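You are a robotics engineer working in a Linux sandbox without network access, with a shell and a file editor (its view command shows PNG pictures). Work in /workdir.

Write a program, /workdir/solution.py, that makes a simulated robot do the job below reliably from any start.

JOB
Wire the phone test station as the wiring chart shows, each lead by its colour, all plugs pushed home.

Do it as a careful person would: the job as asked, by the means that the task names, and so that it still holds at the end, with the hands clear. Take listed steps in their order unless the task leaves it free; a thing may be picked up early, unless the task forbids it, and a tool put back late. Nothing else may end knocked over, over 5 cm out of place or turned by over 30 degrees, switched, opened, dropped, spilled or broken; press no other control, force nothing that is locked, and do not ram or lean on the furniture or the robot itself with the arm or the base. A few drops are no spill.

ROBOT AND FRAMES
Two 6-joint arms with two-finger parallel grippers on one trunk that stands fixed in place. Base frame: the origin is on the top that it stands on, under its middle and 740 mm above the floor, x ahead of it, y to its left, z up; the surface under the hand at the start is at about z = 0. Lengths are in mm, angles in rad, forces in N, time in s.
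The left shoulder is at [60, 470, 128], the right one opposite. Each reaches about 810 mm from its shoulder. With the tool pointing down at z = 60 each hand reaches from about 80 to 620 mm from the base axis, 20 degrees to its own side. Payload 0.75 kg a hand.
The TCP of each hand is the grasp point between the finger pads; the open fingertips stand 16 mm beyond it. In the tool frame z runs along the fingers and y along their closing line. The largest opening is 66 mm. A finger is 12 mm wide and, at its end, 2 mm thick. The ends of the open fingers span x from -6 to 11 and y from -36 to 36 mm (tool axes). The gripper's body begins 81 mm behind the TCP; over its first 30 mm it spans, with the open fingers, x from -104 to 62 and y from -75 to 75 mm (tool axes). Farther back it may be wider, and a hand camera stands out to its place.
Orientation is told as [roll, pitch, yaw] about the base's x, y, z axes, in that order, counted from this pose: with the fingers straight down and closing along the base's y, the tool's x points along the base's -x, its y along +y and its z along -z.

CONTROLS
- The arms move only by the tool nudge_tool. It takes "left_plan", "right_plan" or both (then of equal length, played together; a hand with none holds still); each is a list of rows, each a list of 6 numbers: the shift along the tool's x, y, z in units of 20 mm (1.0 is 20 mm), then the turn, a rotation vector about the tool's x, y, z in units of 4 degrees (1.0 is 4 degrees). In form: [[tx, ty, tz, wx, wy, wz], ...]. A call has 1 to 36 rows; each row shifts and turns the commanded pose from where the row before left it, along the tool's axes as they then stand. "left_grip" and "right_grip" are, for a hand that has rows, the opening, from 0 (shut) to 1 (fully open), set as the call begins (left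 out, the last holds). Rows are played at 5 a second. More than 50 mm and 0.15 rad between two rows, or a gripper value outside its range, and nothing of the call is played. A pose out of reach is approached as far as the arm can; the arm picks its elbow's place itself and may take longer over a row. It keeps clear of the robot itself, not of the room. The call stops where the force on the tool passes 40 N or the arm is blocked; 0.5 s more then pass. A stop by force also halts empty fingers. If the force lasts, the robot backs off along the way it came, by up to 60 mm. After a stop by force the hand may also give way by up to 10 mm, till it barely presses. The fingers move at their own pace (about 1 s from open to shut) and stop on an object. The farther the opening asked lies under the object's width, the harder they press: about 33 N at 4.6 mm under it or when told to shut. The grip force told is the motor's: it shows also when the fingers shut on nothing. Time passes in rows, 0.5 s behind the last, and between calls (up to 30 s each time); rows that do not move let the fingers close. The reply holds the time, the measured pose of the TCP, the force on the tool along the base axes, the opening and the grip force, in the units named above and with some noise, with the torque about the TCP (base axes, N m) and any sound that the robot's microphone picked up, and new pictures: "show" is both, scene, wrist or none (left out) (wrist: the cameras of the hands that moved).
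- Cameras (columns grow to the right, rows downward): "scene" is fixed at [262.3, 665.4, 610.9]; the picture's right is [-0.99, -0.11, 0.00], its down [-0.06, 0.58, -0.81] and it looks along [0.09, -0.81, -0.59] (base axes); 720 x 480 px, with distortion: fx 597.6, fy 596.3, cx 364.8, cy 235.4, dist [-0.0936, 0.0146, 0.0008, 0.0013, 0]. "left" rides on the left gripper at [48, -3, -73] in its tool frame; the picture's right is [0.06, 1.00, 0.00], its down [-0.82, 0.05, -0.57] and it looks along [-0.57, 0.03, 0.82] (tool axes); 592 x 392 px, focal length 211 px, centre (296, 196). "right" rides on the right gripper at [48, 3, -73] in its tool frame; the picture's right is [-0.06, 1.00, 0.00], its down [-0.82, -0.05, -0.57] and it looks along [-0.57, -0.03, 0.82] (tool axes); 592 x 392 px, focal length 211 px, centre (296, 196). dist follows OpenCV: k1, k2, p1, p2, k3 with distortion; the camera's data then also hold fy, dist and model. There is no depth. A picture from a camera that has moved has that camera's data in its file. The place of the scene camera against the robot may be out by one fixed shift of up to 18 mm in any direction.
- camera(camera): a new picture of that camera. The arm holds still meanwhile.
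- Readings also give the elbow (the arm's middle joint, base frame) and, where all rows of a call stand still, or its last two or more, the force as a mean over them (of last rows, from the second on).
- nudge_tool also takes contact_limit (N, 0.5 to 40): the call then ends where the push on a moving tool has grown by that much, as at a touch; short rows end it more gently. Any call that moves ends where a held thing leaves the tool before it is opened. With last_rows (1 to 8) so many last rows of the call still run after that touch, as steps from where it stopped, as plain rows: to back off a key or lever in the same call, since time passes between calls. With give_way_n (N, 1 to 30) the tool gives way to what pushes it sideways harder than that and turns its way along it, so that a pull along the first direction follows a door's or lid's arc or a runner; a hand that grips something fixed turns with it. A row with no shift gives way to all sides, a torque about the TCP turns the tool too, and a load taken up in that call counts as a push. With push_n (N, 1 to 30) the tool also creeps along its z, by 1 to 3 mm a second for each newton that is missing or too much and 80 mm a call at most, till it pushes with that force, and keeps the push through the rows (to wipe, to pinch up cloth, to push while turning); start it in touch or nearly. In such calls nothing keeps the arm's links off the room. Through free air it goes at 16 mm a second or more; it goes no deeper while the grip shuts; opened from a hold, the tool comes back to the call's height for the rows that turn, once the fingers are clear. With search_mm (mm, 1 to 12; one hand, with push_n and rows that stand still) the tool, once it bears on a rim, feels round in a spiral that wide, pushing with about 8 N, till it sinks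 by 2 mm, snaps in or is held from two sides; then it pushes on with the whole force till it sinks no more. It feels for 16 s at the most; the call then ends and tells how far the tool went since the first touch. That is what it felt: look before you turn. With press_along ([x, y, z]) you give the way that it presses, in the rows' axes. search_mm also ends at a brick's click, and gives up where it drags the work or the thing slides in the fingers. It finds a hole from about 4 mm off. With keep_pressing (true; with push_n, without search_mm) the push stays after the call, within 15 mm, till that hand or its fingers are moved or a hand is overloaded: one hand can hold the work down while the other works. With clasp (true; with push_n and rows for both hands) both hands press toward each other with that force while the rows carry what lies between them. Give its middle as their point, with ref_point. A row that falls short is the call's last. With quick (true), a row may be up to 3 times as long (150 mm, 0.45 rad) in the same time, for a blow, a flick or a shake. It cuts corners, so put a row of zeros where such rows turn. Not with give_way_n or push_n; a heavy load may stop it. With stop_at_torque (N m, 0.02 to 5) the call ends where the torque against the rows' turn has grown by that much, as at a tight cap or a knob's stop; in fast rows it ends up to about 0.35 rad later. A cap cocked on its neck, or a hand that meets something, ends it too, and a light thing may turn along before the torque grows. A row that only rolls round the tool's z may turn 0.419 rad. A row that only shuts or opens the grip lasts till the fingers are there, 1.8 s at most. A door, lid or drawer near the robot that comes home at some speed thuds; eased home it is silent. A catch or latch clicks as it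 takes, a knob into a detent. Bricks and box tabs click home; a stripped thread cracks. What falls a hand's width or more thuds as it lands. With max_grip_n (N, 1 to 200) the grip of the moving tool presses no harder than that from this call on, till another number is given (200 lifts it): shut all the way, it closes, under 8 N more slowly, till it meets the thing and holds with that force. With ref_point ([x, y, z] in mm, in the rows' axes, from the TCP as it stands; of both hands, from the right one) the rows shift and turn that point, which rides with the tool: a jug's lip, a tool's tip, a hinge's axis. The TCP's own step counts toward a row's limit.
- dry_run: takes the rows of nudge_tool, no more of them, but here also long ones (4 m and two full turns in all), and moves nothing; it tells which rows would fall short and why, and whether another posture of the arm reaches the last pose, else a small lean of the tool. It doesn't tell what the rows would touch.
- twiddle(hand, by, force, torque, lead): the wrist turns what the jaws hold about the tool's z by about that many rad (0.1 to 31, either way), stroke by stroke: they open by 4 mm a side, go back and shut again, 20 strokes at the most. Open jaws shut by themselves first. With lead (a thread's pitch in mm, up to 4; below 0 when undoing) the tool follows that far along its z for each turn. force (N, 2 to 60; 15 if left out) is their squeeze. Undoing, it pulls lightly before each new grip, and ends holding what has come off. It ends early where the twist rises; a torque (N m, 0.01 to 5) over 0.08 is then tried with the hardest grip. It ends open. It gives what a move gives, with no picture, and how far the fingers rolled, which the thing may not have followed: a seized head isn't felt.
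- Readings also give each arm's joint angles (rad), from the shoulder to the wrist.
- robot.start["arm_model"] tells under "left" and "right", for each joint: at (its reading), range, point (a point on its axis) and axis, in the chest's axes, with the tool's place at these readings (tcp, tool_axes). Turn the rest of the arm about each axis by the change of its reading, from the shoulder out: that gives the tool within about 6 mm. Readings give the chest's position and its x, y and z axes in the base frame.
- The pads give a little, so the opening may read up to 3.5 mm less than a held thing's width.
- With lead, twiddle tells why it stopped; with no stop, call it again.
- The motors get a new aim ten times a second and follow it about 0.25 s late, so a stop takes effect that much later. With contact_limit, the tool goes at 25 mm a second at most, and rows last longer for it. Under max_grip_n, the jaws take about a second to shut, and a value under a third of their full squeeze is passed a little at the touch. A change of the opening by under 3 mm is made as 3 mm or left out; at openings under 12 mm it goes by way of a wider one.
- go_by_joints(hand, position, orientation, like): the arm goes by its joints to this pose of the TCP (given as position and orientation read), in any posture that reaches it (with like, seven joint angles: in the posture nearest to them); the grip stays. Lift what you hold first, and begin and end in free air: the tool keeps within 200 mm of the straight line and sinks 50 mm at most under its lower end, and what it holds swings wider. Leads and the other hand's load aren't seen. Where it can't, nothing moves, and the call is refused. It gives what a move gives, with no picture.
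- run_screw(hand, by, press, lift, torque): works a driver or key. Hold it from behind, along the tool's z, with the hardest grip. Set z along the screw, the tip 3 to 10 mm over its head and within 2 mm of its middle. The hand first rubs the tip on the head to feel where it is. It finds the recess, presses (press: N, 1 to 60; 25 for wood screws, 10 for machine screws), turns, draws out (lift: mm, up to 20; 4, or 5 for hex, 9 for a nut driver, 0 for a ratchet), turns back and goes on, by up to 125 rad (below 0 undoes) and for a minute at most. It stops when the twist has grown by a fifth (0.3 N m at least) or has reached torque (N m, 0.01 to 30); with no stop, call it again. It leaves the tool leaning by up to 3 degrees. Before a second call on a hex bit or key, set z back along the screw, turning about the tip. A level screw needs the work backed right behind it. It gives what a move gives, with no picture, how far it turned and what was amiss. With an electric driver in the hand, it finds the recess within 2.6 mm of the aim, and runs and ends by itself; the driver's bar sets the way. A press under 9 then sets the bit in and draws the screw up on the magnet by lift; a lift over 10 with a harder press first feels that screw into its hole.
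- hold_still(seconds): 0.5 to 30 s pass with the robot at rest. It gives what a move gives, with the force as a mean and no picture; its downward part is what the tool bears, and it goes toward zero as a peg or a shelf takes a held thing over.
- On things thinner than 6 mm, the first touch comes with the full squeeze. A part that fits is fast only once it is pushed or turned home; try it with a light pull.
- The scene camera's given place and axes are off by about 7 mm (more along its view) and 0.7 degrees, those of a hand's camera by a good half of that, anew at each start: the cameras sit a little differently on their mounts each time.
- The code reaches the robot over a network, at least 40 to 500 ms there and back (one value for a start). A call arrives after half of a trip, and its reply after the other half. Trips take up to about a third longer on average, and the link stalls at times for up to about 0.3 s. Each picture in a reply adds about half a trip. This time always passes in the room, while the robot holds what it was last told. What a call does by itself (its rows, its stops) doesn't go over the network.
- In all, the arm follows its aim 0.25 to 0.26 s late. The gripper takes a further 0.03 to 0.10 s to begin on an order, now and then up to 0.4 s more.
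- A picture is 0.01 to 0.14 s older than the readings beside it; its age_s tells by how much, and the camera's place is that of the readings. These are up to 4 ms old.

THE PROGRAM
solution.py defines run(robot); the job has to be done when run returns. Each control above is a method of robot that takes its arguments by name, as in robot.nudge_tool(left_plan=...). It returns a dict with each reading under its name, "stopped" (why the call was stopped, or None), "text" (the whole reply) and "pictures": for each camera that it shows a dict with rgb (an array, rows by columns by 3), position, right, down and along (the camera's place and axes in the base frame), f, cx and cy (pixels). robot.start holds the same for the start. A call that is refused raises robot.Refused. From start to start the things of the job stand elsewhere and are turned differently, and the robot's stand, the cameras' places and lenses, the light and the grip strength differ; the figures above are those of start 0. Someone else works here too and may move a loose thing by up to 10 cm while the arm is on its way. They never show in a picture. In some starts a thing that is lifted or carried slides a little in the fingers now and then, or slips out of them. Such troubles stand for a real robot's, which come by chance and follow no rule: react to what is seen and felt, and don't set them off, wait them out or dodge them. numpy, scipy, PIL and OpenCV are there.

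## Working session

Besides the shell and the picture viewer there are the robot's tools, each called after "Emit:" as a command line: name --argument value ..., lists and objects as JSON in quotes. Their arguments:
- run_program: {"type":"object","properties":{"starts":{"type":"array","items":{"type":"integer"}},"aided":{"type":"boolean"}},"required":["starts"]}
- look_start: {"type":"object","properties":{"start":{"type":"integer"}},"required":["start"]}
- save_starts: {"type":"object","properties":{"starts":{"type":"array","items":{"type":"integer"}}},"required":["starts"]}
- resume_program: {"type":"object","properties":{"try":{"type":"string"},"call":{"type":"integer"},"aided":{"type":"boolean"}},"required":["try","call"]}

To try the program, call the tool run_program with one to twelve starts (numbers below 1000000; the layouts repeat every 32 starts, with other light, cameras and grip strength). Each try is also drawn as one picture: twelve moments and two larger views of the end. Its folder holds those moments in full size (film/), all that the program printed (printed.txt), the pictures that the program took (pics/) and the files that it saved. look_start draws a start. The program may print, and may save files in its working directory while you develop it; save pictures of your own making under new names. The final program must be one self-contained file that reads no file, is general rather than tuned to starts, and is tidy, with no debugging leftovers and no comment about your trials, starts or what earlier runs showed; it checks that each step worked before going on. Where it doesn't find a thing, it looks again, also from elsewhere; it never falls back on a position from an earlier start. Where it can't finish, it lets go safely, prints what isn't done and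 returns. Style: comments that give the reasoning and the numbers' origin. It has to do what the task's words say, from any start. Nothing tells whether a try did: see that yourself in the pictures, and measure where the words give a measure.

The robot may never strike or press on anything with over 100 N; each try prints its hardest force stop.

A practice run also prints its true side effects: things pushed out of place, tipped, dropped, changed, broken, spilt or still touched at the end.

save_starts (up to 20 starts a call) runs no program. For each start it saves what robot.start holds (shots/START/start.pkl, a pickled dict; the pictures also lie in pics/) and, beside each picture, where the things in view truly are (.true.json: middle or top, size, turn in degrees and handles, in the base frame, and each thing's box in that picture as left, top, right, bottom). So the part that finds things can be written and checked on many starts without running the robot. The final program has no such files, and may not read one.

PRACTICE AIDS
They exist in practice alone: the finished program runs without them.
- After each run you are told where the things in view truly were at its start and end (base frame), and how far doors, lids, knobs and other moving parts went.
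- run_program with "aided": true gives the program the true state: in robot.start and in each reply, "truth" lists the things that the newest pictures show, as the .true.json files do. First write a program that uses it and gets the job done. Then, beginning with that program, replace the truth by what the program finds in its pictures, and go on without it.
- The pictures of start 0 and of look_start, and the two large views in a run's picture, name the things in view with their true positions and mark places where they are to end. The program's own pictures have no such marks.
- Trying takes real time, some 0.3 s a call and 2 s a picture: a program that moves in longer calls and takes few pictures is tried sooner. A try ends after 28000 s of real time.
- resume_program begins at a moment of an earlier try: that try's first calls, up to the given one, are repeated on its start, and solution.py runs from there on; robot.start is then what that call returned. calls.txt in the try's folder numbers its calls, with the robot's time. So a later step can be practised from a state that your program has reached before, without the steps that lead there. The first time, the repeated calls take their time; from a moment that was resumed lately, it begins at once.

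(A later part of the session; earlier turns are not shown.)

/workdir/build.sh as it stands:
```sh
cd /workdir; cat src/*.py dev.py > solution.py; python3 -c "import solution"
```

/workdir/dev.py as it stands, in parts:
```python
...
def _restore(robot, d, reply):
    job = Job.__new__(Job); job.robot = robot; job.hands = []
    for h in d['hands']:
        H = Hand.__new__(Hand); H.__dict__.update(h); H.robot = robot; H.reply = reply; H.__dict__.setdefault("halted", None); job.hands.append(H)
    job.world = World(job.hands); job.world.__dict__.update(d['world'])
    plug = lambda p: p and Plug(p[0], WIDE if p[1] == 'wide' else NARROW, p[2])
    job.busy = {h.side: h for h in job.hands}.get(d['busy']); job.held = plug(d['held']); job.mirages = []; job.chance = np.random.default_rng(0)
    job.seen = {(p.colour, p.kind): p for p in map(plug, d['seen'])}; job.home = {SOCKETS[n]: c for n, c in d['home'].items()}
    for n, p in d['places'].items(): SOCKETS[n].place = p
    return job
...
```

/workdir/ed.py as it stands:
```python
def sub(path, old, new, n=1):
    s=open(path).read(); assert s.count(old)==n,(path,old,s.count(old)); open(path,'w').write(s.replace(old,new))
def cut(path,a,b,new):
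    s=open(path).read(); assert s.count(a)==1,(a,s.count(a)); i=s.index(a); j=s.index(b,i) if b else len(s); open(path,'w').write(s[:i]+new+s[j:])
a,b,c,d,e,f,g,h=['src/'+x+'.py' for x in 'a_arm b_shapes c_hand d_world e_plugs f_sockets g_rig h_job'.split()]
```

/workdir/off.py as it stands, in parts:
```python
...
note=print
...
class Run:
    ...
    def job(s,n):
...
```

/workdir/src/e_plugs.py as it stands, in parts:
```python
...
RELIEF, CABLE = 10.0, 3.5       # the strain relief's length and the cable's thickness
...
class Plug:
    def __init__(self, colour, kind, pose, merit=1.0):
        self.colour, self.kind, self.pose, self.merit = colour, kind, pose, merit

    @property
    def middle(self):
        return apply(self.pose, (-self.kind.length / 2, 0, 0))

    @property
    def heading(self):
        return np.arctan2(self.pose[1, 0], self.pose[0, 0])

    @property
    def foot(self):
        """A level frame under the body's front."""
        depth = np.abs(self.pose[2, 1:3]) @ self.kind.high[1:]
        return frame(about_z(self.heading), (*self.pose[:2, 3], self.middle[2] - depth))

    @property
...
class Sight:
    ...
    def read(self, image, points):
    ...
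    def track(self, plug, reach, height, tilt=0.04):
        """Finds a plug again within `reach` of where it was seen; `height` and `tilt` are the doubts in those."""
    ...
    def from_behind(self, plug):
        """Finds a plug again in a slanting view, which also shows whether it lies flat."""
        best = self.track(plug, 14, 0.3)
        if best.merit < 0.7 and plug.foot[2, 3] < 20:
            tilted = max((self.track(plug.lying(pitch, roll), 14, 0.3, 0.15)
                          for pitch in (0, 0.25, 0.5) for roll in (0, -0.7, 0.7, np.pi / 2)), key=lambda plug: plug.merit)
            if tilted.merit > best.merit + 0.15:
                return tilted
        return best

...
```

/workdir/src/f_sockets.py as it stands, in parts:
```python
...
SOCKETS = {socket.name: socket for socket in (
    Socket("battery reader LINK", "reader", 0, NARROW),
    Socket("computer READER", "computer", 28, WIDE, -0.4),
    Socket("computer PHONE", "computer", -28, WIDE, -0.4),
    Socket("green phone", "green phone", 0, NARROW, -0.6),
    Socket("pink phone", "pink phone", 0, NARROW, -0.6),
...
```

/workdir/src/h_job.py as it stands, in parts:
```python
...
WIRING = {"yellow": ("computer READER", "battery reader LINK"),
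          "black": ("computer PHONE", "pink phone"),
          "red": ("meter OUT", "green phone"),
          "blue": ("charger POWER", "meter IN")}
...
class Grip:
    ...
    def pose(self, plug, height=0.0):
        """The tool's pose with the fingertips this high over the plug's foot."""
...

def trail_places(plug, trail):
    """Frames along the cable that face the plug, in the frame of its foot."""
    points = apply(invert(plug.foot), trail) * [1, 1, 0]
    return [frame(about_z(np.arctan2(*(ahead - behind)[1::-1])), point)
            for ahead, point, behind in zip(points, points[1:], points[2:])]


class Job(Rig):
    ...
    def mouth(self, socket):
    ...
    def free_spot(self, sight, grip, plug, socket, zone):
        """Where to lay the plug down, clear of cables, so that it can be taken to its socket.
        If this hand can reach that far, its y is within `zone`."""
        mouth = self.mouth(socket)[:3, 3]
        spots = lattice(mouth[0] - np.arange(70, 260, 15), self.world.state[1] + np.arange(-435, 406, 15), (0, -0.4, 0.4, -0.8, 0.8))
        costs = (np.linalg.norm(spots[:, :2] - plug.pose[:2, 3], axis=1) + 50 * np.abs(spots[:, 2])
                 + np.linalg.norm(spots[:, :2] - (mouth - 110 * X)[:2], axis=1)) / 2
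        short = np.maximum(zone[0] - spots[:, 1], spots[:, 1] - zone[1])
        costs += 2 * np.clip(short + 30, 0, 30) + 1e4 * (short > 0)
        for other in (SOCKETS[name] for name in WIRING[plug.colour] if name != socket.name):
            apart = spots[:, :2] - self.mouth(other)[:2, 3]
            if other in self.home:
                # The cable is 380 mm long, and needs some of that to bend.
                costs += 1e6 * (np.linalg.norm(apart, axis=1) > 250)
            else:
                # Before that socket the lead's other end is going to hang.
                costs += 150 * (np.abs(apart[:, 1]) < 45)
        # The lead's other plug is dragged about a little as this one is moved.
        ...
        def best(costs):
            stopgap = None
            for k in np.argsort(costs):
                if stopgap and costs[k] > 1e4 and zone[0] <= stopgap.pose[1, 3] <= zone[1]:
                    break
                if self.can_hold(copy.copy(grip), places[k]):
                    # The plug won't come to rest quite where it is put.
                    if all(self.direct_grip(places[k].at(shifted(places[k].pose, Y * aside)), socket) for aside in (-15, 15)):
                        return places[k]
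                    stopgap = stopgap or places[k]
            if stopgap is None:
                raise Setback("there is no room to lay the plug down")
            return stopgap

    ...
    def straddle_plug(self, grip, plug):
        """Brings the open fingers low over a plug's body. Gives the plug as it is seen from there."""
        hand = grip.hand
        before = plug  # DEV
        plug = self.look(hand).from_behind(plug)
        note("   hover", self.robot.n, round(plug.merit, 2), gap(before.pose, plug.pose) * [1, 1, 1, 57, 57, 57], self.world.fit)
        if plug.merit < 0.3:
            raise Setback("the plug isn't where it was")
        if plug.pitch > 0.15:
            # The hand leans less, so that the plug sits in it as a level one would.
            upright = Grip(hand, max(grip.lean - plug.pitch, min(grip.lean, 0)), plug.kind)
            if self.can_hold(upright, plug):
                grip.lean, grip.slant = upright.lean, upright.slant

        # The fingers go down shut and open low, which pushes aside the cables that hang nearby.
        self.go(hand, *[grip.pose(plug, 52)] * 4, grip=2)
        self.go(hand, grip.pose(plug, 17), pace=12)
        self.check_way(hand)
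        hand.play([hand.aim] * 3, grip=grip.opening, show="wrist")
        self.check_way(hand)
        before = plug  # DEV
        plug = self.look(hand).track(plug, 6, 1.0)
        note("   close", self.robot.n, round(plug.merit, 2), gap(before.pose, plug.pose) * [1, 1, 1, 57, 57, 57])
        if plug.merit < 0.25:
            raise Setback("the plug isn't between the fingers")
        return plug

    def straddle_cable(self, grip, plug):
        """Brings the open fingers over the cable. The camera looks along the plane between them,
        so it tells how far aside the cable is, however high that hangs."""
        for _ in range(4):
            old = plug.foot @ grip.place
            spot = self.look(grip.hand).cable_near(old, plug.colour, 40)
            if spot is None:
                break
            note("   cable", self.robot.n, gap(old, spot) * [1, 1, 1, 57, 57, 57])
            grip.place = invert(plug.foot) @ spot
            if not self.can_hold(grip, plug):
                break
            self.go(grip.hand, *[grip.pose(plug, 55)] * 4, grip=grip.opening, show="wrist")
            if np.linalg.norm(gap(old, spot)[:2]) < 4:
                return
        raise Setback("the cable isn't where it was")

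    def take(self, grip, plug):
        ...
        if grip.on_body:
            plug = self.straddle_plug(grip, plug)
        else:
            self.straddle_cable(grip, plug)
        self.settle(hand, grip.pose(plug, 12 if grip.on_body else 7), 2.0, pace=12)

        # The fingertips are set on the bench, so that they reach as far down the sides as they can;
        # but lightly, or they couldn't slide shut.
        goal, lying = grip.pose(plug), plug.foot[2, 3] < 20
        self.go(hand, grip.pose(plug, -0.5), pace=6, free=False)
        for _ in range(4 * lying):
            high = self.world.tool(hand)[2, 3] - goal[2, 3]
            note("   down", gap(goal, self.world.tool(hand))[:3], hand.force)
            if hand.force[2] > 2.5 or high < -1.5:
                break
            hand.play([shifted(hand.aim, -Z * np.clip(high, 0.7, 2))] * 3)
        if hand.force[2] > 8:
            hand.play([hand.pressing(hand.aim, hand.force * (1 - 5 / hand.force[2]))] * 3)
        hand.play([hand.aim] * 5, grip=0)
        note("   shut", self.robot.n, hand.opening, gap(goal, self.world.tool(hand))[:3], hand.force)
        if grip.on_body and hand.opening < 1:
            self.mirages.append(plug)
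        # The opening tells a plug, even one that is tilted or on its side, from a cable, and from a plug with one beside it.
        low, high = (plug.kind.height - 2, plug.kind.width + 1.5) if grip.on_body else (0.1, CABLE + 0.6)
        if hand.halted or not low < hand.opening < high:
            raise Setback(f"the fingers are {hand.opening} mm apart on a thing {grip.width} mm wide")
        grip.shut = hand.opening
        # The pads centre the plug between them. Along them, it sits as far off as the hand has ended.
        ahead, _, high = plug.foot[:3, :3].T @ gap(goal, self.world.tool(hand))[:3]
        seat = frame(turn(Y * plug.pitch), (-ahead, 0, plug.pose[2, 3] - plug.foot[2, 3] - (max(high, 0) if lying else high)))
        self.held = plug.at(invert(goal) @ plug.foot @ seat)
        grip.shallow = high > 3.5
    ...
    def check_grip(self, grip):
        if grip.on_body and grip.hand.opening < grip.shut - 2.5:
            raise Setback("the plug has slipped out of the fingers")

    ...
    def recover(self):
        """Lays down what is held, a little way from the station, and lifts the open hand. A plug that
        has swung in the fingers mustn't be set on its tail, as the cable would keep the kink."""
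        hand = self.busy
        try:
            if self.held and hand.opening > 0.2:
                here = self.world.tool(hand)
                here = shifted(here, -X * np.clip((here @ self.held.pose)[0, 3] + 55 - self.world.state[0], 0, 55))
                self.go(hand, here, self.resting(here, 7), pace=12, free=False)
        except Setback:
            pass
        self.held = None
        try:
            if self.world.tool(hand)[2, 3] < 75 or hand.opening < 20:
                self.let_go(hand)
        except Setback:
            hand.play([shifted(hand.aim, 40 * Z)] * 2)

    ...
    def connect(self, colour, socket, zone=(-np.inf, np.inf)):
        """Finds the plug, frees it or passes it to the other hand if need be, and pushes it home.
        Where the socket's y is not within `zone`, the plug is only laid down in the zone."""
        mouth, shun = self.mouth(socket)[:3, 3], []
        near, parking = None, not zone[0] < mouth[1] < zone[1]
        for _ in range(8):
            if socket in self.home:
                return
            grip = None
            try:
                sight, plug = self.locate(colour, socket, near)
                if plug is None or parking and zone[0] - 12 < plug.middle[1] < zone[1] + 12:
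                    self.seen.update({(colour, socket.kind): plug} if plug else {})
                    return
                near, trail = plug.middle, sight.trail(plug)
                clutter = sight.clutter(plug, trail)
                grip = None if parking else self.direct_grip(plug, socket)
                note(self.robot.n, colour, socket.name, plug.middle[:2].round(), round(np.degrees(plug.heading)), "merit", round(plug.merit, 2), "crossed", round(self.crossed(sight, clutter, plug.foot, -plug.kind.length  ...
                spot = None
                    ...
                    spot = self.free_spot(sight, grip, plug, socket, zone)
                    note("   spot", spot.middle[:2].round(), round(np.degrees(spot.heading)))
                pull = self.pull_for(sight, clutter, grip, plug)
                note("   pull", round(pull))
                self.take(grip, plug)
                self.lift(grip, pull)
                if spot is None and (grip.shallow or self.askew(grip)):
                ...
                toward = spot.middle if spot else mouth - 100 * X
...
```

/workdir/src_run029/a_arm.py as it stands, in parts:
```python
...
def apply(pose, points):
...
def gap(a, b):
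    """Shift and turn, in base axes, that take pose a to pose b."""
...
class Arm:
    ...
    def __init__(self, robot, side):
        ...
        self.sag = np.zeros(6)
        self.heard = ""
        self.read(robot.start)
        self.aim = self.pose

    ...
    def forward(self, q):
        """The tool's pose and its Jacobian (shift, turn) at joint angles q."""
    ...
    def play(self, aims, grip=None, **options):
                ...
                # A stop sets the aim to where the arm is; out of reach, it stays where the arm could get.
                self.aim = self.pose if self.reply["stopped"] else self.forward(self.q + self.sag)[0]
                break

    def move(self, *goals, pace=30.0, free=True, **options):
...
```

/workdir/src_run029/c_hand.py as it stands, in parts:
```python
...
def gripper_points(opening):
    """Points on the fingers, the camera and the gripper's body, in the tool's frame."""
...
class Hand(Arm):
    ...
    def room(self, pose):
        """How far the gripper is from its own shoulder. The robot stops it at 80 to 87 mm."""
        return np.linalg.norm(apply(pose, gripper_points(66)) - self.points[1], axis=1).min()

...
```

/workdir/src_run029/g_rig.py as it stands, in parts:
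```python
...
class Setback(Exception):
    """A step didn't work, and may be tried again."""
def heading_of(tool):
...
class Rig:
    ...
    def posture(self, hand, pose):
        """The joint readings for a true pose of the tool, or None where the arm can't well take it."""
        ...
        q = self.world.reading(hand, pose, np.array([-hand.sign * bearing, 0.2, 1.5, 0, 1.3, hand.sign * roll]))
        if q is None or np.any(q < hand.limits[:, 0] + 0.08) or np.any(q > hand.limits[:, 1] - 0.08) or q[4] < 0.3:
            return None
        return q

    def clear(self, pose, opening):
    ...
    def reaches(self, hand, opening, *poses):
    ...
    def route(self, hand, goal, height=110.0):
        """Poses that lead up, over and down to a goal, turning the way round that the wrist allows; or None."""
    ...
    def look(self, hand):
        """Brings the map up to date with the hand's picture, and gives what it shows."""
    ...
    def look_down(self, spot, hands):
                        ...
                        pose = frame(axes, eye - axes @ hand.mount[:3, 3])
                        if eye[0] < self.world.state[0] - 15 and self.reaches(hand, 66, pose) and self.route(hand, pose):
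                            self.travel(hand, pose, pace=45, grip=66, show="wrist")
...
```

```bash
cd /workdir && cat > e2.py <<'E'
from ed import *
sub(h,'else (0.1, CABLE + 0.6)','else (0.05, CABLE + 0.6)')
sub(h,'''        if grip.on_body and grip.hand.opening < grip.shut - 2.5:''','''        if grip.hand.opening < (grip.shut - 2.5 if grip.on_body else 0.05):''')
sub(h,'self.held and hand.opening > 0.2','self.held and hand.opening > 0.05')
sub(h,'''near, parking = None, not zone[0] < mouth[1] < zone[1]''','''near, parking = None, outside(zone, mouth[1]) > 20''')
sub(h,'''parking and zone[0] - 12 < plug.middle[1] < zone[1] + 12:''','''parking and outside(zone, plug.middle[1]) < 12:''')
sub(h,'''                    note("   spot", spot.middle[:2].round(), round(np.degrees(spot.heading)))
''','''                    note("   spot", spot.middle[:2].round(), round(np.degrees(spot.heading)))
                    if parking and outside(zone, spot.middle[1]) > max(12, outside(zone, plug.middle[1]) - 25):
                        self.seen[colour, socket.kind] = plug
                        return      # the zone is out of reach
''')
sub(h,'''        short = np.maximum(zone[0] - spots[:, 1], spots[:, 1] - zone[1])
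''','''        short = outside(zone, spots[:, 1])
''')
sub(h,'''zone[0] <= stopgap.pose[1, 3] <= zone[1]:''','''outside(zone, stopgap.pose[1, 3]) <= 0:''')
sub(h,'''def trail_places(plug, trail):''','''def outside(zone, y):
    """How far y lies outside a range; below 0 within it."""
    return np.maximum(zone[0] - y, y - zone[1])


def trail_places(plug, trail):''')
E
python3 e2.py; cat > oor.py <<'E'
import sys,glob
from off import *
from multiprocessing import Pool
def one(d):
    run,s=int(d[5:8]),int(d.split('start')[1]); R=Run(run,s); out=[]
    for n,(name,k,o) in enumerate(R.L):
        if name!='nudge_tool' or n not in R.S: continue
        side='left' if 'left_plan' in k else 'right'
        J=R.job(n) if False else None
        st=[h for h in R.S[n]['hands'] if h['side']==side][0]
        sh=st['points'][1]; pose=st['pose']
        key=next((x for x in o if 'out of reach' in x),None)
        P=apply(pose,gripper_points(66)); room=np.linalg.norm(P-sh,axis=1).min()
        if room>150 and not key: continue
        hor=np.linalg.norm((P-sh)[:,:2],axis=1).min(); wr=apply(pose,(0,0,-200))
        out.append((bool(key),s,n,side,pose[:3,3],round(np.degrees(heading_of(pose))),round(room),round(hor),round(np.linalg.norm(wr-sh)),st['q'],key and (key+str(o[key]))[:150]))
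    return out
with Pool(8) as p: A=sum(p.map(one,sorted(glob.glob('runs/02[789]_start*'))),[])
pickle.dump(A,open('oor.pk','wb'))
for a in A:
    if a[0]: print(*a[1:])
ok=[a for a in A if not a[0]]
seen=set()
for a in sorted(ok,key=lambda a:a[6]):
    k=(a[1],a[3],a[6]//4)
    if k in seen or a[6]>128: continue
    seen.add(k); print('ok',*a[1:10])
E
python3 oor.py | cut -c1-230
```

```text
15 33 left [156.  351.9  25.2] 46 79 79 191 [ 1.23 -0.33  2.7  -0.33  0.93  2.24] left hand out of reach, approached as far as the arm canrow 2 (row 2: the arm would meet the robot's body; short by 3.0 mm and 0.0 rad)
15 34 left [155.9 352.1  25. ] 46 79 78 191 [ 1.23 -0.33  2.7  -0.33  0.93  2.25] left hand out of reach, approached as far as the arm canrow 2 (row 2: the arm would meet the robot's body; short by 11.0 mm and 0.017 rad)
23 61 right [  83.  -365.   109.7] -1 55 31 219 [ 0.84 -0.69  2.6   0.27  1.47  0.8 ] right hand out of reach, approached as far as the arm canrow 4 (row 4: the arm would meet the robot's body; short by 5.0 mm and 0.0 rad)
23 114 right [ 139.4 -449.   106.4] -1 64 27 218 [ 0.15 -0.7   2.6   0.04  1.52  0.16] right hand out of reach, approached as far as the arm canrow 4 (row 4: the arm would meet the robot's body; short by 28.0 mm and 0.0 rad)
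23 264 right [  99.3 -368.9  108.5] 0 59 32 228 [ 0.68 -0.57  2.57  0.28  1.5   0.62] right hand out of reach, approached as far as the arm canrow 7 (row 7: the arm would meet the robot's body; short by 12.0 mm and 0.017 rad)
23 278 right [ 134.  -409.   115.3] -1 64 54 242 [ 0.36 -0.51  2.52  0.15  1.59  0.34] right hand out of reach, approached as far as the arm canrow 7 (row 7: the arm would meet the robot's body; short by 3.0 mm and 0.0 rad)
23 292 right [ 121.4 -381.   109.8] -1 67 45 239 [ 0.54 -0.5   2.53  0.23  1.54  0.5 ] right hand out of reach, approached as far as the arm canrow 7 (row 7: the arm would meet the robot's body; short by 17.0 mm and 0.017 rad)
23 306 right [ 129.9 -390.9  108.1] -1 68 52 242 [ 0.47 -0.47  2.52  0.19  1.54  0.45] right hand out of reach, approached as far as the arm canrow 7 (row 7: the arm would meet the robot's body; short by 4.0 mm and 0.0 rad)
24 186 left [115.3 375.6 104.3] -1 60 29 225 [ 0.69 -0.63  2.58  0.19  1.44  0.63] left hand out of reach, approached as far as the arm canrow 6 (row 6: the arm would meet the robot's body; short by 3.0 mm and 0.0 rad)
24 212 right [ 151.7 -413.7  103.7] -3 78 54 233 [ 0.35 -0.57  2.55  0.11  1.46  0.38] right hand out of reach, approached as far as the arm canrow 5 (row 5: the arm would meet the robot's body; short by 5.0 mm and 0.0 rad)
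24 383 left [146.8 366.6 101.3] -1 87 59 244 [ 0.63 -0.5   2.51  0.16  1.39  0.57] left hand out of reach, approached as far as the arm canrow 11 (row 11: the arm would meet the robot's body; short by 6.0 mm and 0.0 rad)
24 416 right [ 128.4 -383.5  101.9] -3 64 34 227 [ 0.59 -0.6   2.57  0.17  1.44  0.6 ] right hand out of reach, approached as far as the arm canrow 5 (row 5: the arm would meet the robot's body; short by 7.0 mm and 0.0 rad)
24 451 left [115.5 380.9 104.7] -2 59 26 223 [ 0.69 -0.65  2.58  0.17  1.45  0.61] left hand out of reach, approached as far as the arm canrow 6 (row 6: the arm would meet the robot's body; short by 6.0 mm and 0.017 rad)
24 472 left [108.5 373.7 109.8] -2 60 26 226 [ 0.75 -0.66  2.57  0.19  1.46  0.67] left hand out of reach, approached as far as the arm canrow 5 (row 5: the arm would meet the robot's body; short by 18.0 mm and 0.0 rad)
27 253 right [ 163.5 -364.5   26.6] 19 83 82 200 [ 0.76 -0.34  2.67  0.04  0.95  0.4 ] right hand out of reach, approached as far as the arm canrow 5 (row 5: the arm would meet the robot's body; short by 9.0 mm and 0.0 rad)
27 254 right [ 163.1 -364.6   26.6] 19 82 81 200 [ 0.76 -0.34  2.67  0.04  0.95  0.4 ] right hand out of reach, approached as far as the arm canrow 2 (row 2: the arm would meet the robot's body; short by 14.0 mm and 0.017 rad)
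54 24 left [108.4 373.9 113.9] 4 55 20 222 [ 0.63 -0.71  2.59  0.25  1.47  0.64] left hand out of reach, approached as far as the arm canrow 5 (row 5: the arm would meet the robot's body; short by 9.0 mm and 0.0 rad)
54 259 left [ 89.1 366.  112.8] 4 51 27 215 [ 0.77 -0.75  2.61  0.28  1.46  0.76] left hand out of reach, approached as far as the arm canrow 9 (row 9: the arm would meet the robot's body; short by 18.0 mm and 0.0 rad)
54 275 left [104.3 371.5 113.2] 3 54 20 221 [ 0.67 -0.71  2.59  0.25  1.47  0.65] left hand out of reach, approached as far as the arm canrow 8 (row 8: the arm would meet the robot's body; short by 21.0 mm and 0.0 rad)
54 292 left [103.3 369.7 113.5] 4 60 32 229 [ 0.53 -0.55  2.56  0.33  1.55  0.5 ] left hand out of reach, approached as far as the arm canrow 8 (row 8: the arm would meet the robot's body; short by 18.0 mm and 0.0 rad)
54 309 left [114.8 376.9 113.8] 2 63 38 236 [ 0.53 -0.54  2.54  0.27  1.55  0.5 ] left hand out of reach, approached as far as the arm canrow 8 (row 8: the arm would meet the robot's body; short by 8.0 mm and 0.0 rad)
54 326 left [105.6 370.7 113.7] 4 60 31 228 [ 0.5  -0.56  2.57  0.33  1.55  0.48] left hand out of reach, approached as far as the arm canrow 8 (row 8: the arm would meet the robot's body; short by 16.0 mm and 0.017 rad)
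62 79 right [ 140.1 -461.6  109.7] -1 73 46 235 [ 0.06 -0.52  2.54  0.02  1.6   0.08] right hand out of reach, approached as far as the arm canrow 4 (row 4: the arm would meet the robot's body; short by 14.0 mm and 0.035 rad)
36 568 left [169.2 376.7  96.5] -1 113 101 272 [ 0.43 -0.25  2.41  0.2   1.49  0.35] left hand out of reach, approached as far as the arm canrow 13 (row 13: the arm would meet the robot's body; short by 12.0 mm and 0.0 rad)
36 585 left [172.4 378.2  97. ] -1 115 102 273 [ 0.43 -0.26  2.4   0.19  1.49  0.35] left hand out of reach, approached as far as the arm canrow 13 (row 13: the arm would meet the robot's body; short by 9.0 mm and 0.0 rad)
37 159 right [ 180.8 -403.5   95.6] 4 113 98 270 [ 0.3  -0.26  2.41  0.14  1.5   0.18] right hand out of reach, approached as far as the arm canrow 7 (row 7: the arm would meet the robot's body; short by 14.0 mm and 0.0 rad)
55 72 right [ 215.2 -358.4   20.5] -46 118 114 207 [ 0.93 -0.24  2.64 -0.41  0.82  2.03] right hand out of reach, approached as far as the arm canrow 2 (row 2: the arm would meet the robot's body; short by 3.0 mm and 0.0 rad)
55 73 right [ 215.1 -358.5   20.4] -46 118 114 207 [ 0.93 -0.24  2.64 -0.41  0.82  2.03] right hand out of reach, approached as far as the arm canrow 2 (row 2: the arm would meet the robot's body; short by 6.0 mm and 0.017 rad)
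55 253 right [ 210.8 -362.9   29.9] -45 108 107 207 [ 1.13 -0.21  2.64 -0.58  0.96  2.33] right hand out of reach, approached as far as the arm canrow 2 (row 2: the arm would meet the robot's body; short by 4.0 mm and 0.0 rad)
55 263 right [ 213.3 -367.6   21.3] -46 112 106 199 [ 0.92 -0.27  2.67 -0.42  0.82  2.03] right hand out of reach, approached as far as the arm canrow 3 (row 3: the arm would meet the robot's body; short by 3.0 mm and 0.0 rad)
ok 22 406 left [111.7 295.6  17.2] 57 66 66 204 [ 1.28 -0.28  2.65  0.01  0.77  2.26]
ok 22 405 left [111.6 295.2  33.8] 56 68 67 212 [ 1.28 -0.33  2.62  0.01  0.86  2.25]
ok 24 403 left [132.3 379.9 101.9] -1 71 41 231 [ 0.63 -0.58  2.56  0.16  1.42  0.57]
ok 15 32 left [155.  351.9  32. ] 45 78 78 194 [ 1.24 -0.36  2.69 -0.31  0.97  2.22]
ok 27 256 right [ 161.7 -367.5   80.3] 18 81 78 227 [ 0.74 -0.51  2.57  0.04  1.21  0.41]
ok 15 36 left [151.  351.4  76.2] 45 85 76 220 [ 1.26 -0.49  2.6  -0.27  1.2   2.16]
ok 22 498 left [186.6 330.2  60.4] 4 86 85 217 [ 0.85 -0.45  2.6  -0.02  0.91  0.93]
ok 27 260 right [ 163.9 -342.2   22. ] -23 86 84 199 [ 0.75 -0.31  2.67  0.15  0.86  1.05]
ok 22 411 left [202.3 351.9  69.6] 21 88 87 223 [ 0.72 -0.48  2.58 -0.02  0.98  1.1 ]
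ok 27 261 right [ 165.1 -341.5   15.4] -22 88 84 197 [ 0.75 -0.28  2.67  0.15  0.82  1.02]
ok 23 60 right [  70.9 -315.6   99.2] -1 91 81 234 [ 1.17 -0.55  2.54  0.26  1.27  1.09]
ok 22 413 left [204.8 349.3  35. ] 21 92 91 207 [ 0.72 -0.36  2.64 -0.03  0.8   1.11]
ok 27 264 right [ 127.8 -321.8   71.8] -21 92 88 219 [ 1.   -0.51  2.6   0.13  1.08  1.31]
ok 23 262 right [  86.  -313.   100.3] -1 93 83 240 [ 1.1  -0.53  2.52  0.26  1.27  1.01]
ok 15 242 left [151.5 345.6  93.1] -1 95 74 248 [ 0.67 -0.43  2.49  0.21  1.31  0.57]
ok 86 583 left [130.9 298.9  16. ] 51 95 95 251 [ 1.51 -0.01  2.48 -0.35  1.06  2.62]
ok 23 58 right [ 192.2 -463.3   97.9] -1 96 82 249 [ 0.03 -0.46  2.49  0.01  1.4   0.04]
ok 86 581 left [131.3 298.5  15.9] 51 96 95 252 [ 1.51 -0.01  2.48 -0.35  1.06  2.62]
ok 22 304 left [178.9 325.   15.7] 66 98 98 251 [ 1.22 -0.02  2.48 -0.36  1.05  2.6 ]
ok 62 76 right [ 103.4 -310.9   93.7] -1 98 85 244 [ 1.02 -0.46  2.51  0.25  1.25  0.94]
ok 54 324 left [202.2 445.2  87.3] 4 99 91 253 [ 0.09 -0.38  2.48  0.06  1.35  0.15]
ok 23 289 right [ 197.5 -443.5   99.9] -1 100 86 255 [ 0.16 -0.44  2.47  0.02  1.39  0.17]
ok 24 200 left [154.2 350.3  98.4] -1 100 75 254 [ 0.67 -0.43  2.47  0.18  1.35  0.6 ]
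ok 12 350 left [114.  311.   85.9] -4 101 86 248 [ 1.03 -0.41  2.5   0.19  1.23  0.88]
ok 22 298 left [179.7 326.1  34.8] 65 101 98 256 [ 1.21 -0.08  2.47 -0.34  1.12  2.56]
ok 54 289 left [200.  413.3  95.3] 4 102 92 255 [ 0.23 -0.42  2.47  0.12  1.34  0.25]
ok 86 407 right [ 184.1 -338.9   28.6] -13 103 103 242 [ 0.58 -0.14  2.52  0.24  1.04  0.66]
ok 55 248 right [ 206.7 -367.1   74.9] -47 104 101 224 [ 1.14 -0.37  2.58 -0.51  1.17  2.21]
ok 86 410 right [ 184.6 -339.4   14.3] -13 104 103 238 [ 0.57 -0.09  2.53  0.26  0.98  0.64]
ok 22 63 left [209.  372.   24.3] 51 105 103 199 [ 0.86 -0.3   2.67 -0.34  0.83  1.98]
ok 54 164 right [ 208.3 -329.3   76.4] -19 108 107 218 [ 1.28 -0.39  2.6  -0.63  1.05  1.98]
ok 55 252 right [ 210.7 -363.1   31.4] -46 108 106 207 [ 1.13 -0.21  2.64 -0.58  0.97  2.32]
ok 55 373 left [175.3 318.8  72.3] 22 108 108 223 [ 1.4  -0.38  2.58 -0.52  1.09  2.07]
ok 15 37 left [173.7 350.9  93.9] -1 109 90 262 [ 0.6  -0.37  2.45  0.18  1.32  0.52]
ok 22 64 left [213.2 368.6  24.5] 50 109 106 199 [ 0.85 -0.3   2.67 -0.34  0.81  1.97]
ok 35 50 right [ 254.  -369.3   72.1] -7 109 109 216 [ 0.59 -0.49  2.61 -0.18  0.78  0.83]
ok 36 384 right [ 233.5 -353.9   77.1] -29 110 109 218 [ 1.1  -0.39  2.6  -0.63  1.02  1.97]
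ok 86 406 right [ 185.3 -338.5   61.4] -13 110 104 258 [ 0.58 -0.23  2.46  0.22  1.18  0.71]
ok 86 588 left [181.9 294.2  69.9] 4 110 109 219 [ 1.37 -0.39  2.6  -0.56  0.94  1.78]
ok 23 303 right [ 209.8 -440.    97.9] -1 111 99 265 [ 0.17 -0.38  2.43  0.02  1.38  0.18]
ok 62 71 left [ 99.2 295.8  91.1] 2 111 101 251 [ 1.05 -0.41  2.48  0.28  1.22  0.97]
ok 34 54 right [ 266.9 -386.3   76.5] -22 111 111 232 [ 0.69 -0.4   2.55 -0.45  0.91  1.34]
ok 36 542 left [185.3 370.2  91.2] -2 111 94 260 [ 0.53 -0.37  2.45  0.12  1.32  0.45]
ok 15 54 left [199.1 349.1  72.9] 46 112 109 234 [ 1.02 -0.4   2.55 -0.32  1.09  1.99]
ok 43 303 right [ 257.6 -355.    75.5] -16 112 111 215 [ 0.95 -0.41  2.61 -0.65  0.87  1.63]
ok 35 34 right [ 227.1 -322.6   73.2] -6 112 112 232 [ 0.89 -0.42  2.55 -0.24  0.85  1.15]
ok 55 376 left [172.6 318.7  34. ] 24 112 109 206 [ 1.41 -0.25  2.64 -0.56  0.94  2.2 ]
ok 86 577 left [129.  296.5  64.3] 50 112 97 269 [ 1.51 -0.16  2.42 -0.31  1.25  2.52]
ok 23 112 right [ 111.  -298.3   99.6] -1 113 97 259 [ 1.02 -0.42  2.46  0.25  1.26  0.93]
ok 27 247 right [ 197.2 -356.1   68.9] 18 113 112 250 [ 0.67 -0.34  2.49  0.02  1.14  0.34]
ok 36 375 right [ 240.4 -355.6   80.2] -30 113 113 220 [ 1.05 -0.4   2.6  -0.63  1.01  1.95]
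ok 55 75 right [ 210.4 -358.1   72.3] -46 113 112 231 [ 0.96 -0.41  2.56 -0.34  1.06  1.93]
ok 56 305 right [ 178.7 -393.6   95.8] -3 113 106 275 [ 0.33 -0.23  2.4   0.17  1.51  0.34]
ok 86 405 right [ 188.9 -336.5   66.1] -13 113 107 262 [ 0.58 -0.24  2.44  0.23  1.19  0.7 ]
ok 22 296 left [179.1 327.1  71.6] 65 114 96 266 [ 1.21 -0.21  2.43 -0.32  1.25  2.49]
ok 23 231 left [170.1 317.   32.9] 31 114 113 219 [ 1.41 -0.19  2.6  -0.53  0.99  2.31]
ok 33 51 right [ 260.9 -371.8   74. ] -28 114 114 233 [ 0.69 -0.41  2.55 -0.34  0.88  1.38]
ok 12 356 right [ 107.6 -294.6   96. ] 2 115 100 259 [ 1.06 -0.4   2.45  0.24  1.24  0.93]
ok 54 307 left [219.  427.4  91.1] 4 115 107 266 [ 0.17 -0.34  2.43  0.08  1.32  0.2 ]
ok 12 202 right [ 115.6 -296.1   93.4] 2 116 101 262 [ 1.03 -0.38  2.45  0.22  1.24  0.91]
ok 22 297 left [179.  322.2  67.6] 65 116 100 269 [ 1.21 -0.18  2.42 -0.32  1.24  2.5 ]
ok 23 235 left [170.8 317.9  18.5] 31 116 113 213 [ 1.42 -0.13  2.62 -0.57  0.93  2.36]
ok 23 276 right [ 213.6 -459.   102.2] 0 116 103 268 [ 0.06 -0.39  2.42  0.01  1.39  0.07]
ok 43 294 right [ 263.5 -355.7   76.1] -17 116 115 217 [ 0.92 -0.4   2.61 -0.65  0.85  1.62]
ok 55 201 right [ 162.4 -279.7   68.7] -57 116 112 261 [ 1.13 -0.3   2.45 -0.06  1.01  2.17]
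ok 86 568 left [105.9 286.3  16.7] 66 116 115 290 [ 1.55  0.13  2.34 -0.23  1.22  2.84]
ok 15 251 left [159.4 310.9  18. ] 97 117 117 285 [ 1.15  0.08  2.36 -0.14  1.19  2.92]
ok 27 35 right [ 231.9 -319.8   74.4] 4 117 116 230 [ 0.95 -0.41  2.56 -0.37  0.84  1.11]
ok 54 166 right [ 205.6 -327.1   37.9] -19 117 108 200 [ 1.3  -0.25  2.66 -0.71  0.9   2.14]
ok 36 36 right [ 232.3 -316.4   74. ] -2 117 117 231 [ 0.96 -0.4   2.56 -0.37  0.83  1.22]
ok 54 323 left [ 74.8 284.2  97.6] 4 118 108 247 [ 1.12 -0.44  2.5   0.38  1.2   1.02]
ok 62 78 right [ 221.  -461.5   93.6] -2 118 109 268 [ 0.04 -0.35  2.42  0.01  1.35  0.06]
ok 37 338 left [158.1 339.7  89.9] 1 119 106 277 [ 0.56 -0.18  2.39  0.3   1.45  0.48]
ok 10 167 right [ 289.5 -411.    73.1] -29 120 120 224 [ 0.64 -0.36  2.58 -0.64  0.86  1.54]
ok 15 250 left [158.8 310.2  29.9] 97 120 118 289 [ 1.15  0.05  2.35 -0.13  1.23  2.91]
ok 23 290 right [  70.8 -285.7  102.4] -1 120 109 256 [ 1.2  -0.44  2.47  0.31  1.23  1.09]
ok 27 250 right [ 198.5 -355.7   16. ] 19 120 114 226 [ 0.66 -0.18  2.57  0.03  0.9   0.31]
ok 54 20 left [188.5 333.4  91.2] 4 120 107 272 [ 0.56 -0.31  2.41  0.25  1.28  0.53]
ok 55 88 right [ 213.8 -309.3   56. ] -1 120 120 244 [ 0.88 -0.3   2.51 -0.1   0.88  0.95]
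ok 22 28 left [188.2 332.7  92.5] 4 121 107 273 [ 0.56 -0.3   2.4   0.25  1.28  0.52]
ok 35 31 right [ 231.1 -323.3   28.4] -7 121 114 211 [ 0.87 -0.28  2.63 -0.31  0.64  1.23]
ok 23 32 left [153.6 297.7  30.5] 29 122 121 224 [ 1.33 -0.23  2.58 -0.33  0.89  2.06]
ok 86 561 left [152.  279.1  70.1] 4 122 121 228 [ 1.54 -0.35  2.57 -0.54  0.99  1.93]
ok 26 293 right [ 290.5 -400.8   75.8] -23 123 123 223 [ 0.53 -0.42  2.58 -0.43  0.75  1.22]
ok 28 34 right [ 264.5 -363.4   70.8] 0 123 123 216 [ 0.59 -0.46  2.61 -0.2   0.71  0.74]
ok 33 48 right [ 263.6 -370.9   32.1] -27 123 116 211 [ 0.67 -0.28  2.63 -0.41  0.67  1.46]
ok 34 51 right [ 271.4 -381.1   34.2] -23 123 119 219 [ 0.68 -0.25  2.6  -0.5   0.73  1.43]
ok 55 33 left [152.3 295.6  32.8] 28 123 123 227 [ 1.34 -0.23  2.57 -0.32  0.9   2.05]
ok 26 36 right [ 264.7 -364.8   77.8] 0 124 123 220 [ 0.61 -0.48  2.59 -0.23  0.75  0.75]
ok 43 62 right [ 236.4 -323.5   32.2] 0 124 119 214 [ 0.91 -0.27  2.62 -0.4   0.67  1.21]
ok 35 261 right [ 242.5 -342.    72. ] 9 124 124 226 [ 0.66 -0.45  2.57 -0.07  0.8   0.55]
ok 39 237 right [ 268.5 -343.8   78.5] -8 124 124 221 [ 0.94 -0.39  2.59 -0.69  0.83  1.52]
ok 55 202 right [ 160.9 -279.6   71.8] -52 124 120 259 [ 1.13 -0.32  2.45 -0.06  1.01  2.07]
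ok 54 169 right [ 205.6 -324.2   21.2] -20 125 112 198 [ 1.3  -0.17  2.67 -0.75  0.84  2.21]
ok 54 256 left [212.8 381.   91.8] 4 125 112 272 [ 0.33 -0.32  2.41  0.18  1.31  0.33]
ok 34 53 right [ 269.7 -384.3   20.9] -22 125 115 209 [ 0.68 -0.21  2.63 -0.56  0.67  1.49]
ok 36 377 right [ 241.8 -354.4   39.1] -29 125 114 203 [ 1.05 -0.25  2.65 -0.73  0.86  2.1 ]
ok 37 151 left [170.1 352.3  90.7] 1 125 111 283 [ 0.51 -0.17  2.37  0.25  1.48  0.44]
ok 86 403 right [ 186.6 -335.5   93.1] 1 125 109 278 [ 0.67 -0.3   2.38  0.14  1.3   0.61]
ok 86 571 left [158.9 285.4  31.2] 4 125 116 205 [ 1.6  -0.19  2.65 -0.73  0.89  2.2 ]
ok 10 84 right [ 264.2 -370.9   70.7] -1 126 126 231 [ 0.6  -0.41  2.56 -0.23  0.81  0.75]
ok 15 280 left [189.5 283.7  57.3] -1 126 126 252 [ 1.03 -0.28  2.48 -0.09  0.9   1.06]
ok 33 50 right [ 263.5 -374.    19.4] -28 126 115 205 [ 0.67 -0.24  2.65 -0.45  0.62  1.52]
ok 37 353 right [ 148.1 -290.7   92. ] 3 126 113 275 [ 0.89 -0.31  2.4   0.24  1.23  0.73]
ok 22 428 left [174.9 277.1  33.1] -3 127 115 202 [ 1.43 -0.26  2.66 -0.69  0.74  1.91]
ok 40 296 left [293.9 390.8  78.9] 15 127 127 210 [ 0.68 -0.43  2.63 -0.7   0.73  1.42]
ok 15 245 left [167.6 307.5  95.6] -1 128 112 280 [ 0.77 -0.3   2.38  0.22  1.28  0.66]
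ok 22 295 left [192.9 323.7  92.1] 4 128 116 280 [ 0.58 -0.27  2.38  0.26  1.27  0.53]
ok 23 304 right [  78.1 -276.4  102.5] -1 128 119 264 [ 1.18 -0.4   2.44  0.31  1.22  1.06]
ok 43 296 right [ 266.4 -354.    41.1] -16 128 119 204 [ 0.92 -0.26  2.65 -0.79  0.73  1.8 ]
ok 54 273 left [220.3 389.9  93.9] 4 128 118 275 [ 0.3  -0.31  2.39  0.15  1.31  0.3 ]
ok 33 34 right [ 245.1 -314.7   76. ] -5 128 128 240 [ 0.87 -0.38  2.52 -0.3   0.81  1.16]
ok 35 285 right [ 223.6 -327.6   28.2] -86 128 126 295 [ 0.97  0.07  2.32 -0.3   1.17  2.65]
ok 36 380 right [ 239.1 -354.9   20.9] -28 128 111 194 [ 1.06 -0.19  2.68 -0.79  0.78  2.17]
ok 39 229 right [ 273.8 -345.2   74.7] -8 128 128 220 [ 0.91 -0.37  2.6  -0.7   0.79  1.51]
ok 55 191 right [ 160.4 -286.3   70.6] -66 128 113 296 [ 1.34 -0.09  2.32 -0.29  1.29  2.62]
ok 86 587 left [189.4 298.8  15.5] 5 128 108 193 [ 1.34 -0.2   2.69 -0.73  0.71  2.01]
```

```bash
cd /workdir && cat > e2.py <<'E'
from ed import *
sub(a,'''        self.heard = ""
        self.read(robot.start)''','''        self.heard = ""
        self.barred = []        # joint angles at which the robot wouldn't go on
        self.read(robot.start)''')
sub(a,'''                self.aim = self.pose if self.reply["stopped"] else self.forward(self.q + self.sag)[0]
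''','''                self.aim = self.pose if self.reply["stopped"] else self.forward(self.q + self.sag)[0]
                self.barred += [] if self.reply["stopped"] else [self.q]
''')
sub(g,'''or q[4] < 0.3:
            return None
        return q
''','''or q[4] < 0.3:
            return None
        return None if any(np.abs(q - barred)[:3].max() < 0.08 for barred in hand.barred) else q
''')
sub(g,'''if eye[0] < self.world.state[0] - 15 and self.reaches(hand, 66, pose) and self.route(hand, pose):''',
'''if eye[0] < self.world.state[0] - 15 and hand.room(pose) > 122 and self.reaches(hand, 66, pose) \\
                                and self.route(hand, pose):''')
sub(c,'The robot stops it at 80 to 87 mm.','The robot stops it at 55 to 118 mm, by posture.')
sub(h,'''        for other in (SOCKETS[name] for name in WIRING[plug.colour] if name != socket.name):''',
'''        for hand in self.hands:
            costs += 3 * np.maximum(225 - np.linalg.norm(spots[:, :2] - hand.points[1, :2], axis=1), 0)
        for other in (SOCKETS[name] for name in WIRING[plug.colour] if name != socket.name):''')
# a plug in its socket is known well enough from the inspection
sub(h,'''        hand = grip.hand
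        before = plug  # DEV
        plug = self.look(hand).from_behind(plug)
        note("   hover", self.robot.n, round(plug.merit, 2), gap(before.pose, plug.pose) * [1, 1, 1, 57, 57, 57], self.world.fit)
        if plug.merit < 0.3:
            raise Setback("the plug isn't where it was")
''','''        hand = grip.hand

        def confirm(found, least):
            note("   hover", self.robot.n, round(found.merit, 2), gap(plug.pose, found.pose) * [1, 1, 1, 57, 57, 57], self.world.fit)
            # One that hangs in a socket can't have gone far, and a black one hardly shows there.
            if found.merit < least and plug.lying_low:
                raise Setback("the plug isn't where it was")
            return found if found.merit >= least else plug

        plug = confirm(self.look(hand).from_behind(plug), 0.3)
''')
cut(h,'''        before = plug  # DEV
        plug = self.look(hand).track(plug, 6, 1.0)''','    def straddle_cable','''        return confirm(self.look(hand).track(plug, 6, 1.0), 0.25)

''')
sub(h,'goal, lying = grip.pose(plug), plug.foot[2, 3] < 20','goal, lying = grip.pose(plug), plug.lying_low')
sub(e,'best.merit < 0.7 and plug.foot[2, 3] < 20','best.merit < 0.7 and plug.lying_low')
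sub(e,'''    @property
    def level(self):''','''    @property
    def lying_low(self):
        """Whether it is on the bench, and not up in a socket."""
        return self.foot[2, 3] < 20

    @property
    def level(self):''')
sub('dev.py','H.__dict__.setdefault("halted", None);','H.__dict__.setdefault("halted", None); H.__dict__.setdefault("barred", []);')
E
python3 e2.py && sed -i 's/lying_low/on_bench/' src/*.py && sh build.sh && python3 -c "import solution"
```

```text
(no output)
```

```bash
cd /workdir; cp -r src src_run030
```

```text
(no output)
```

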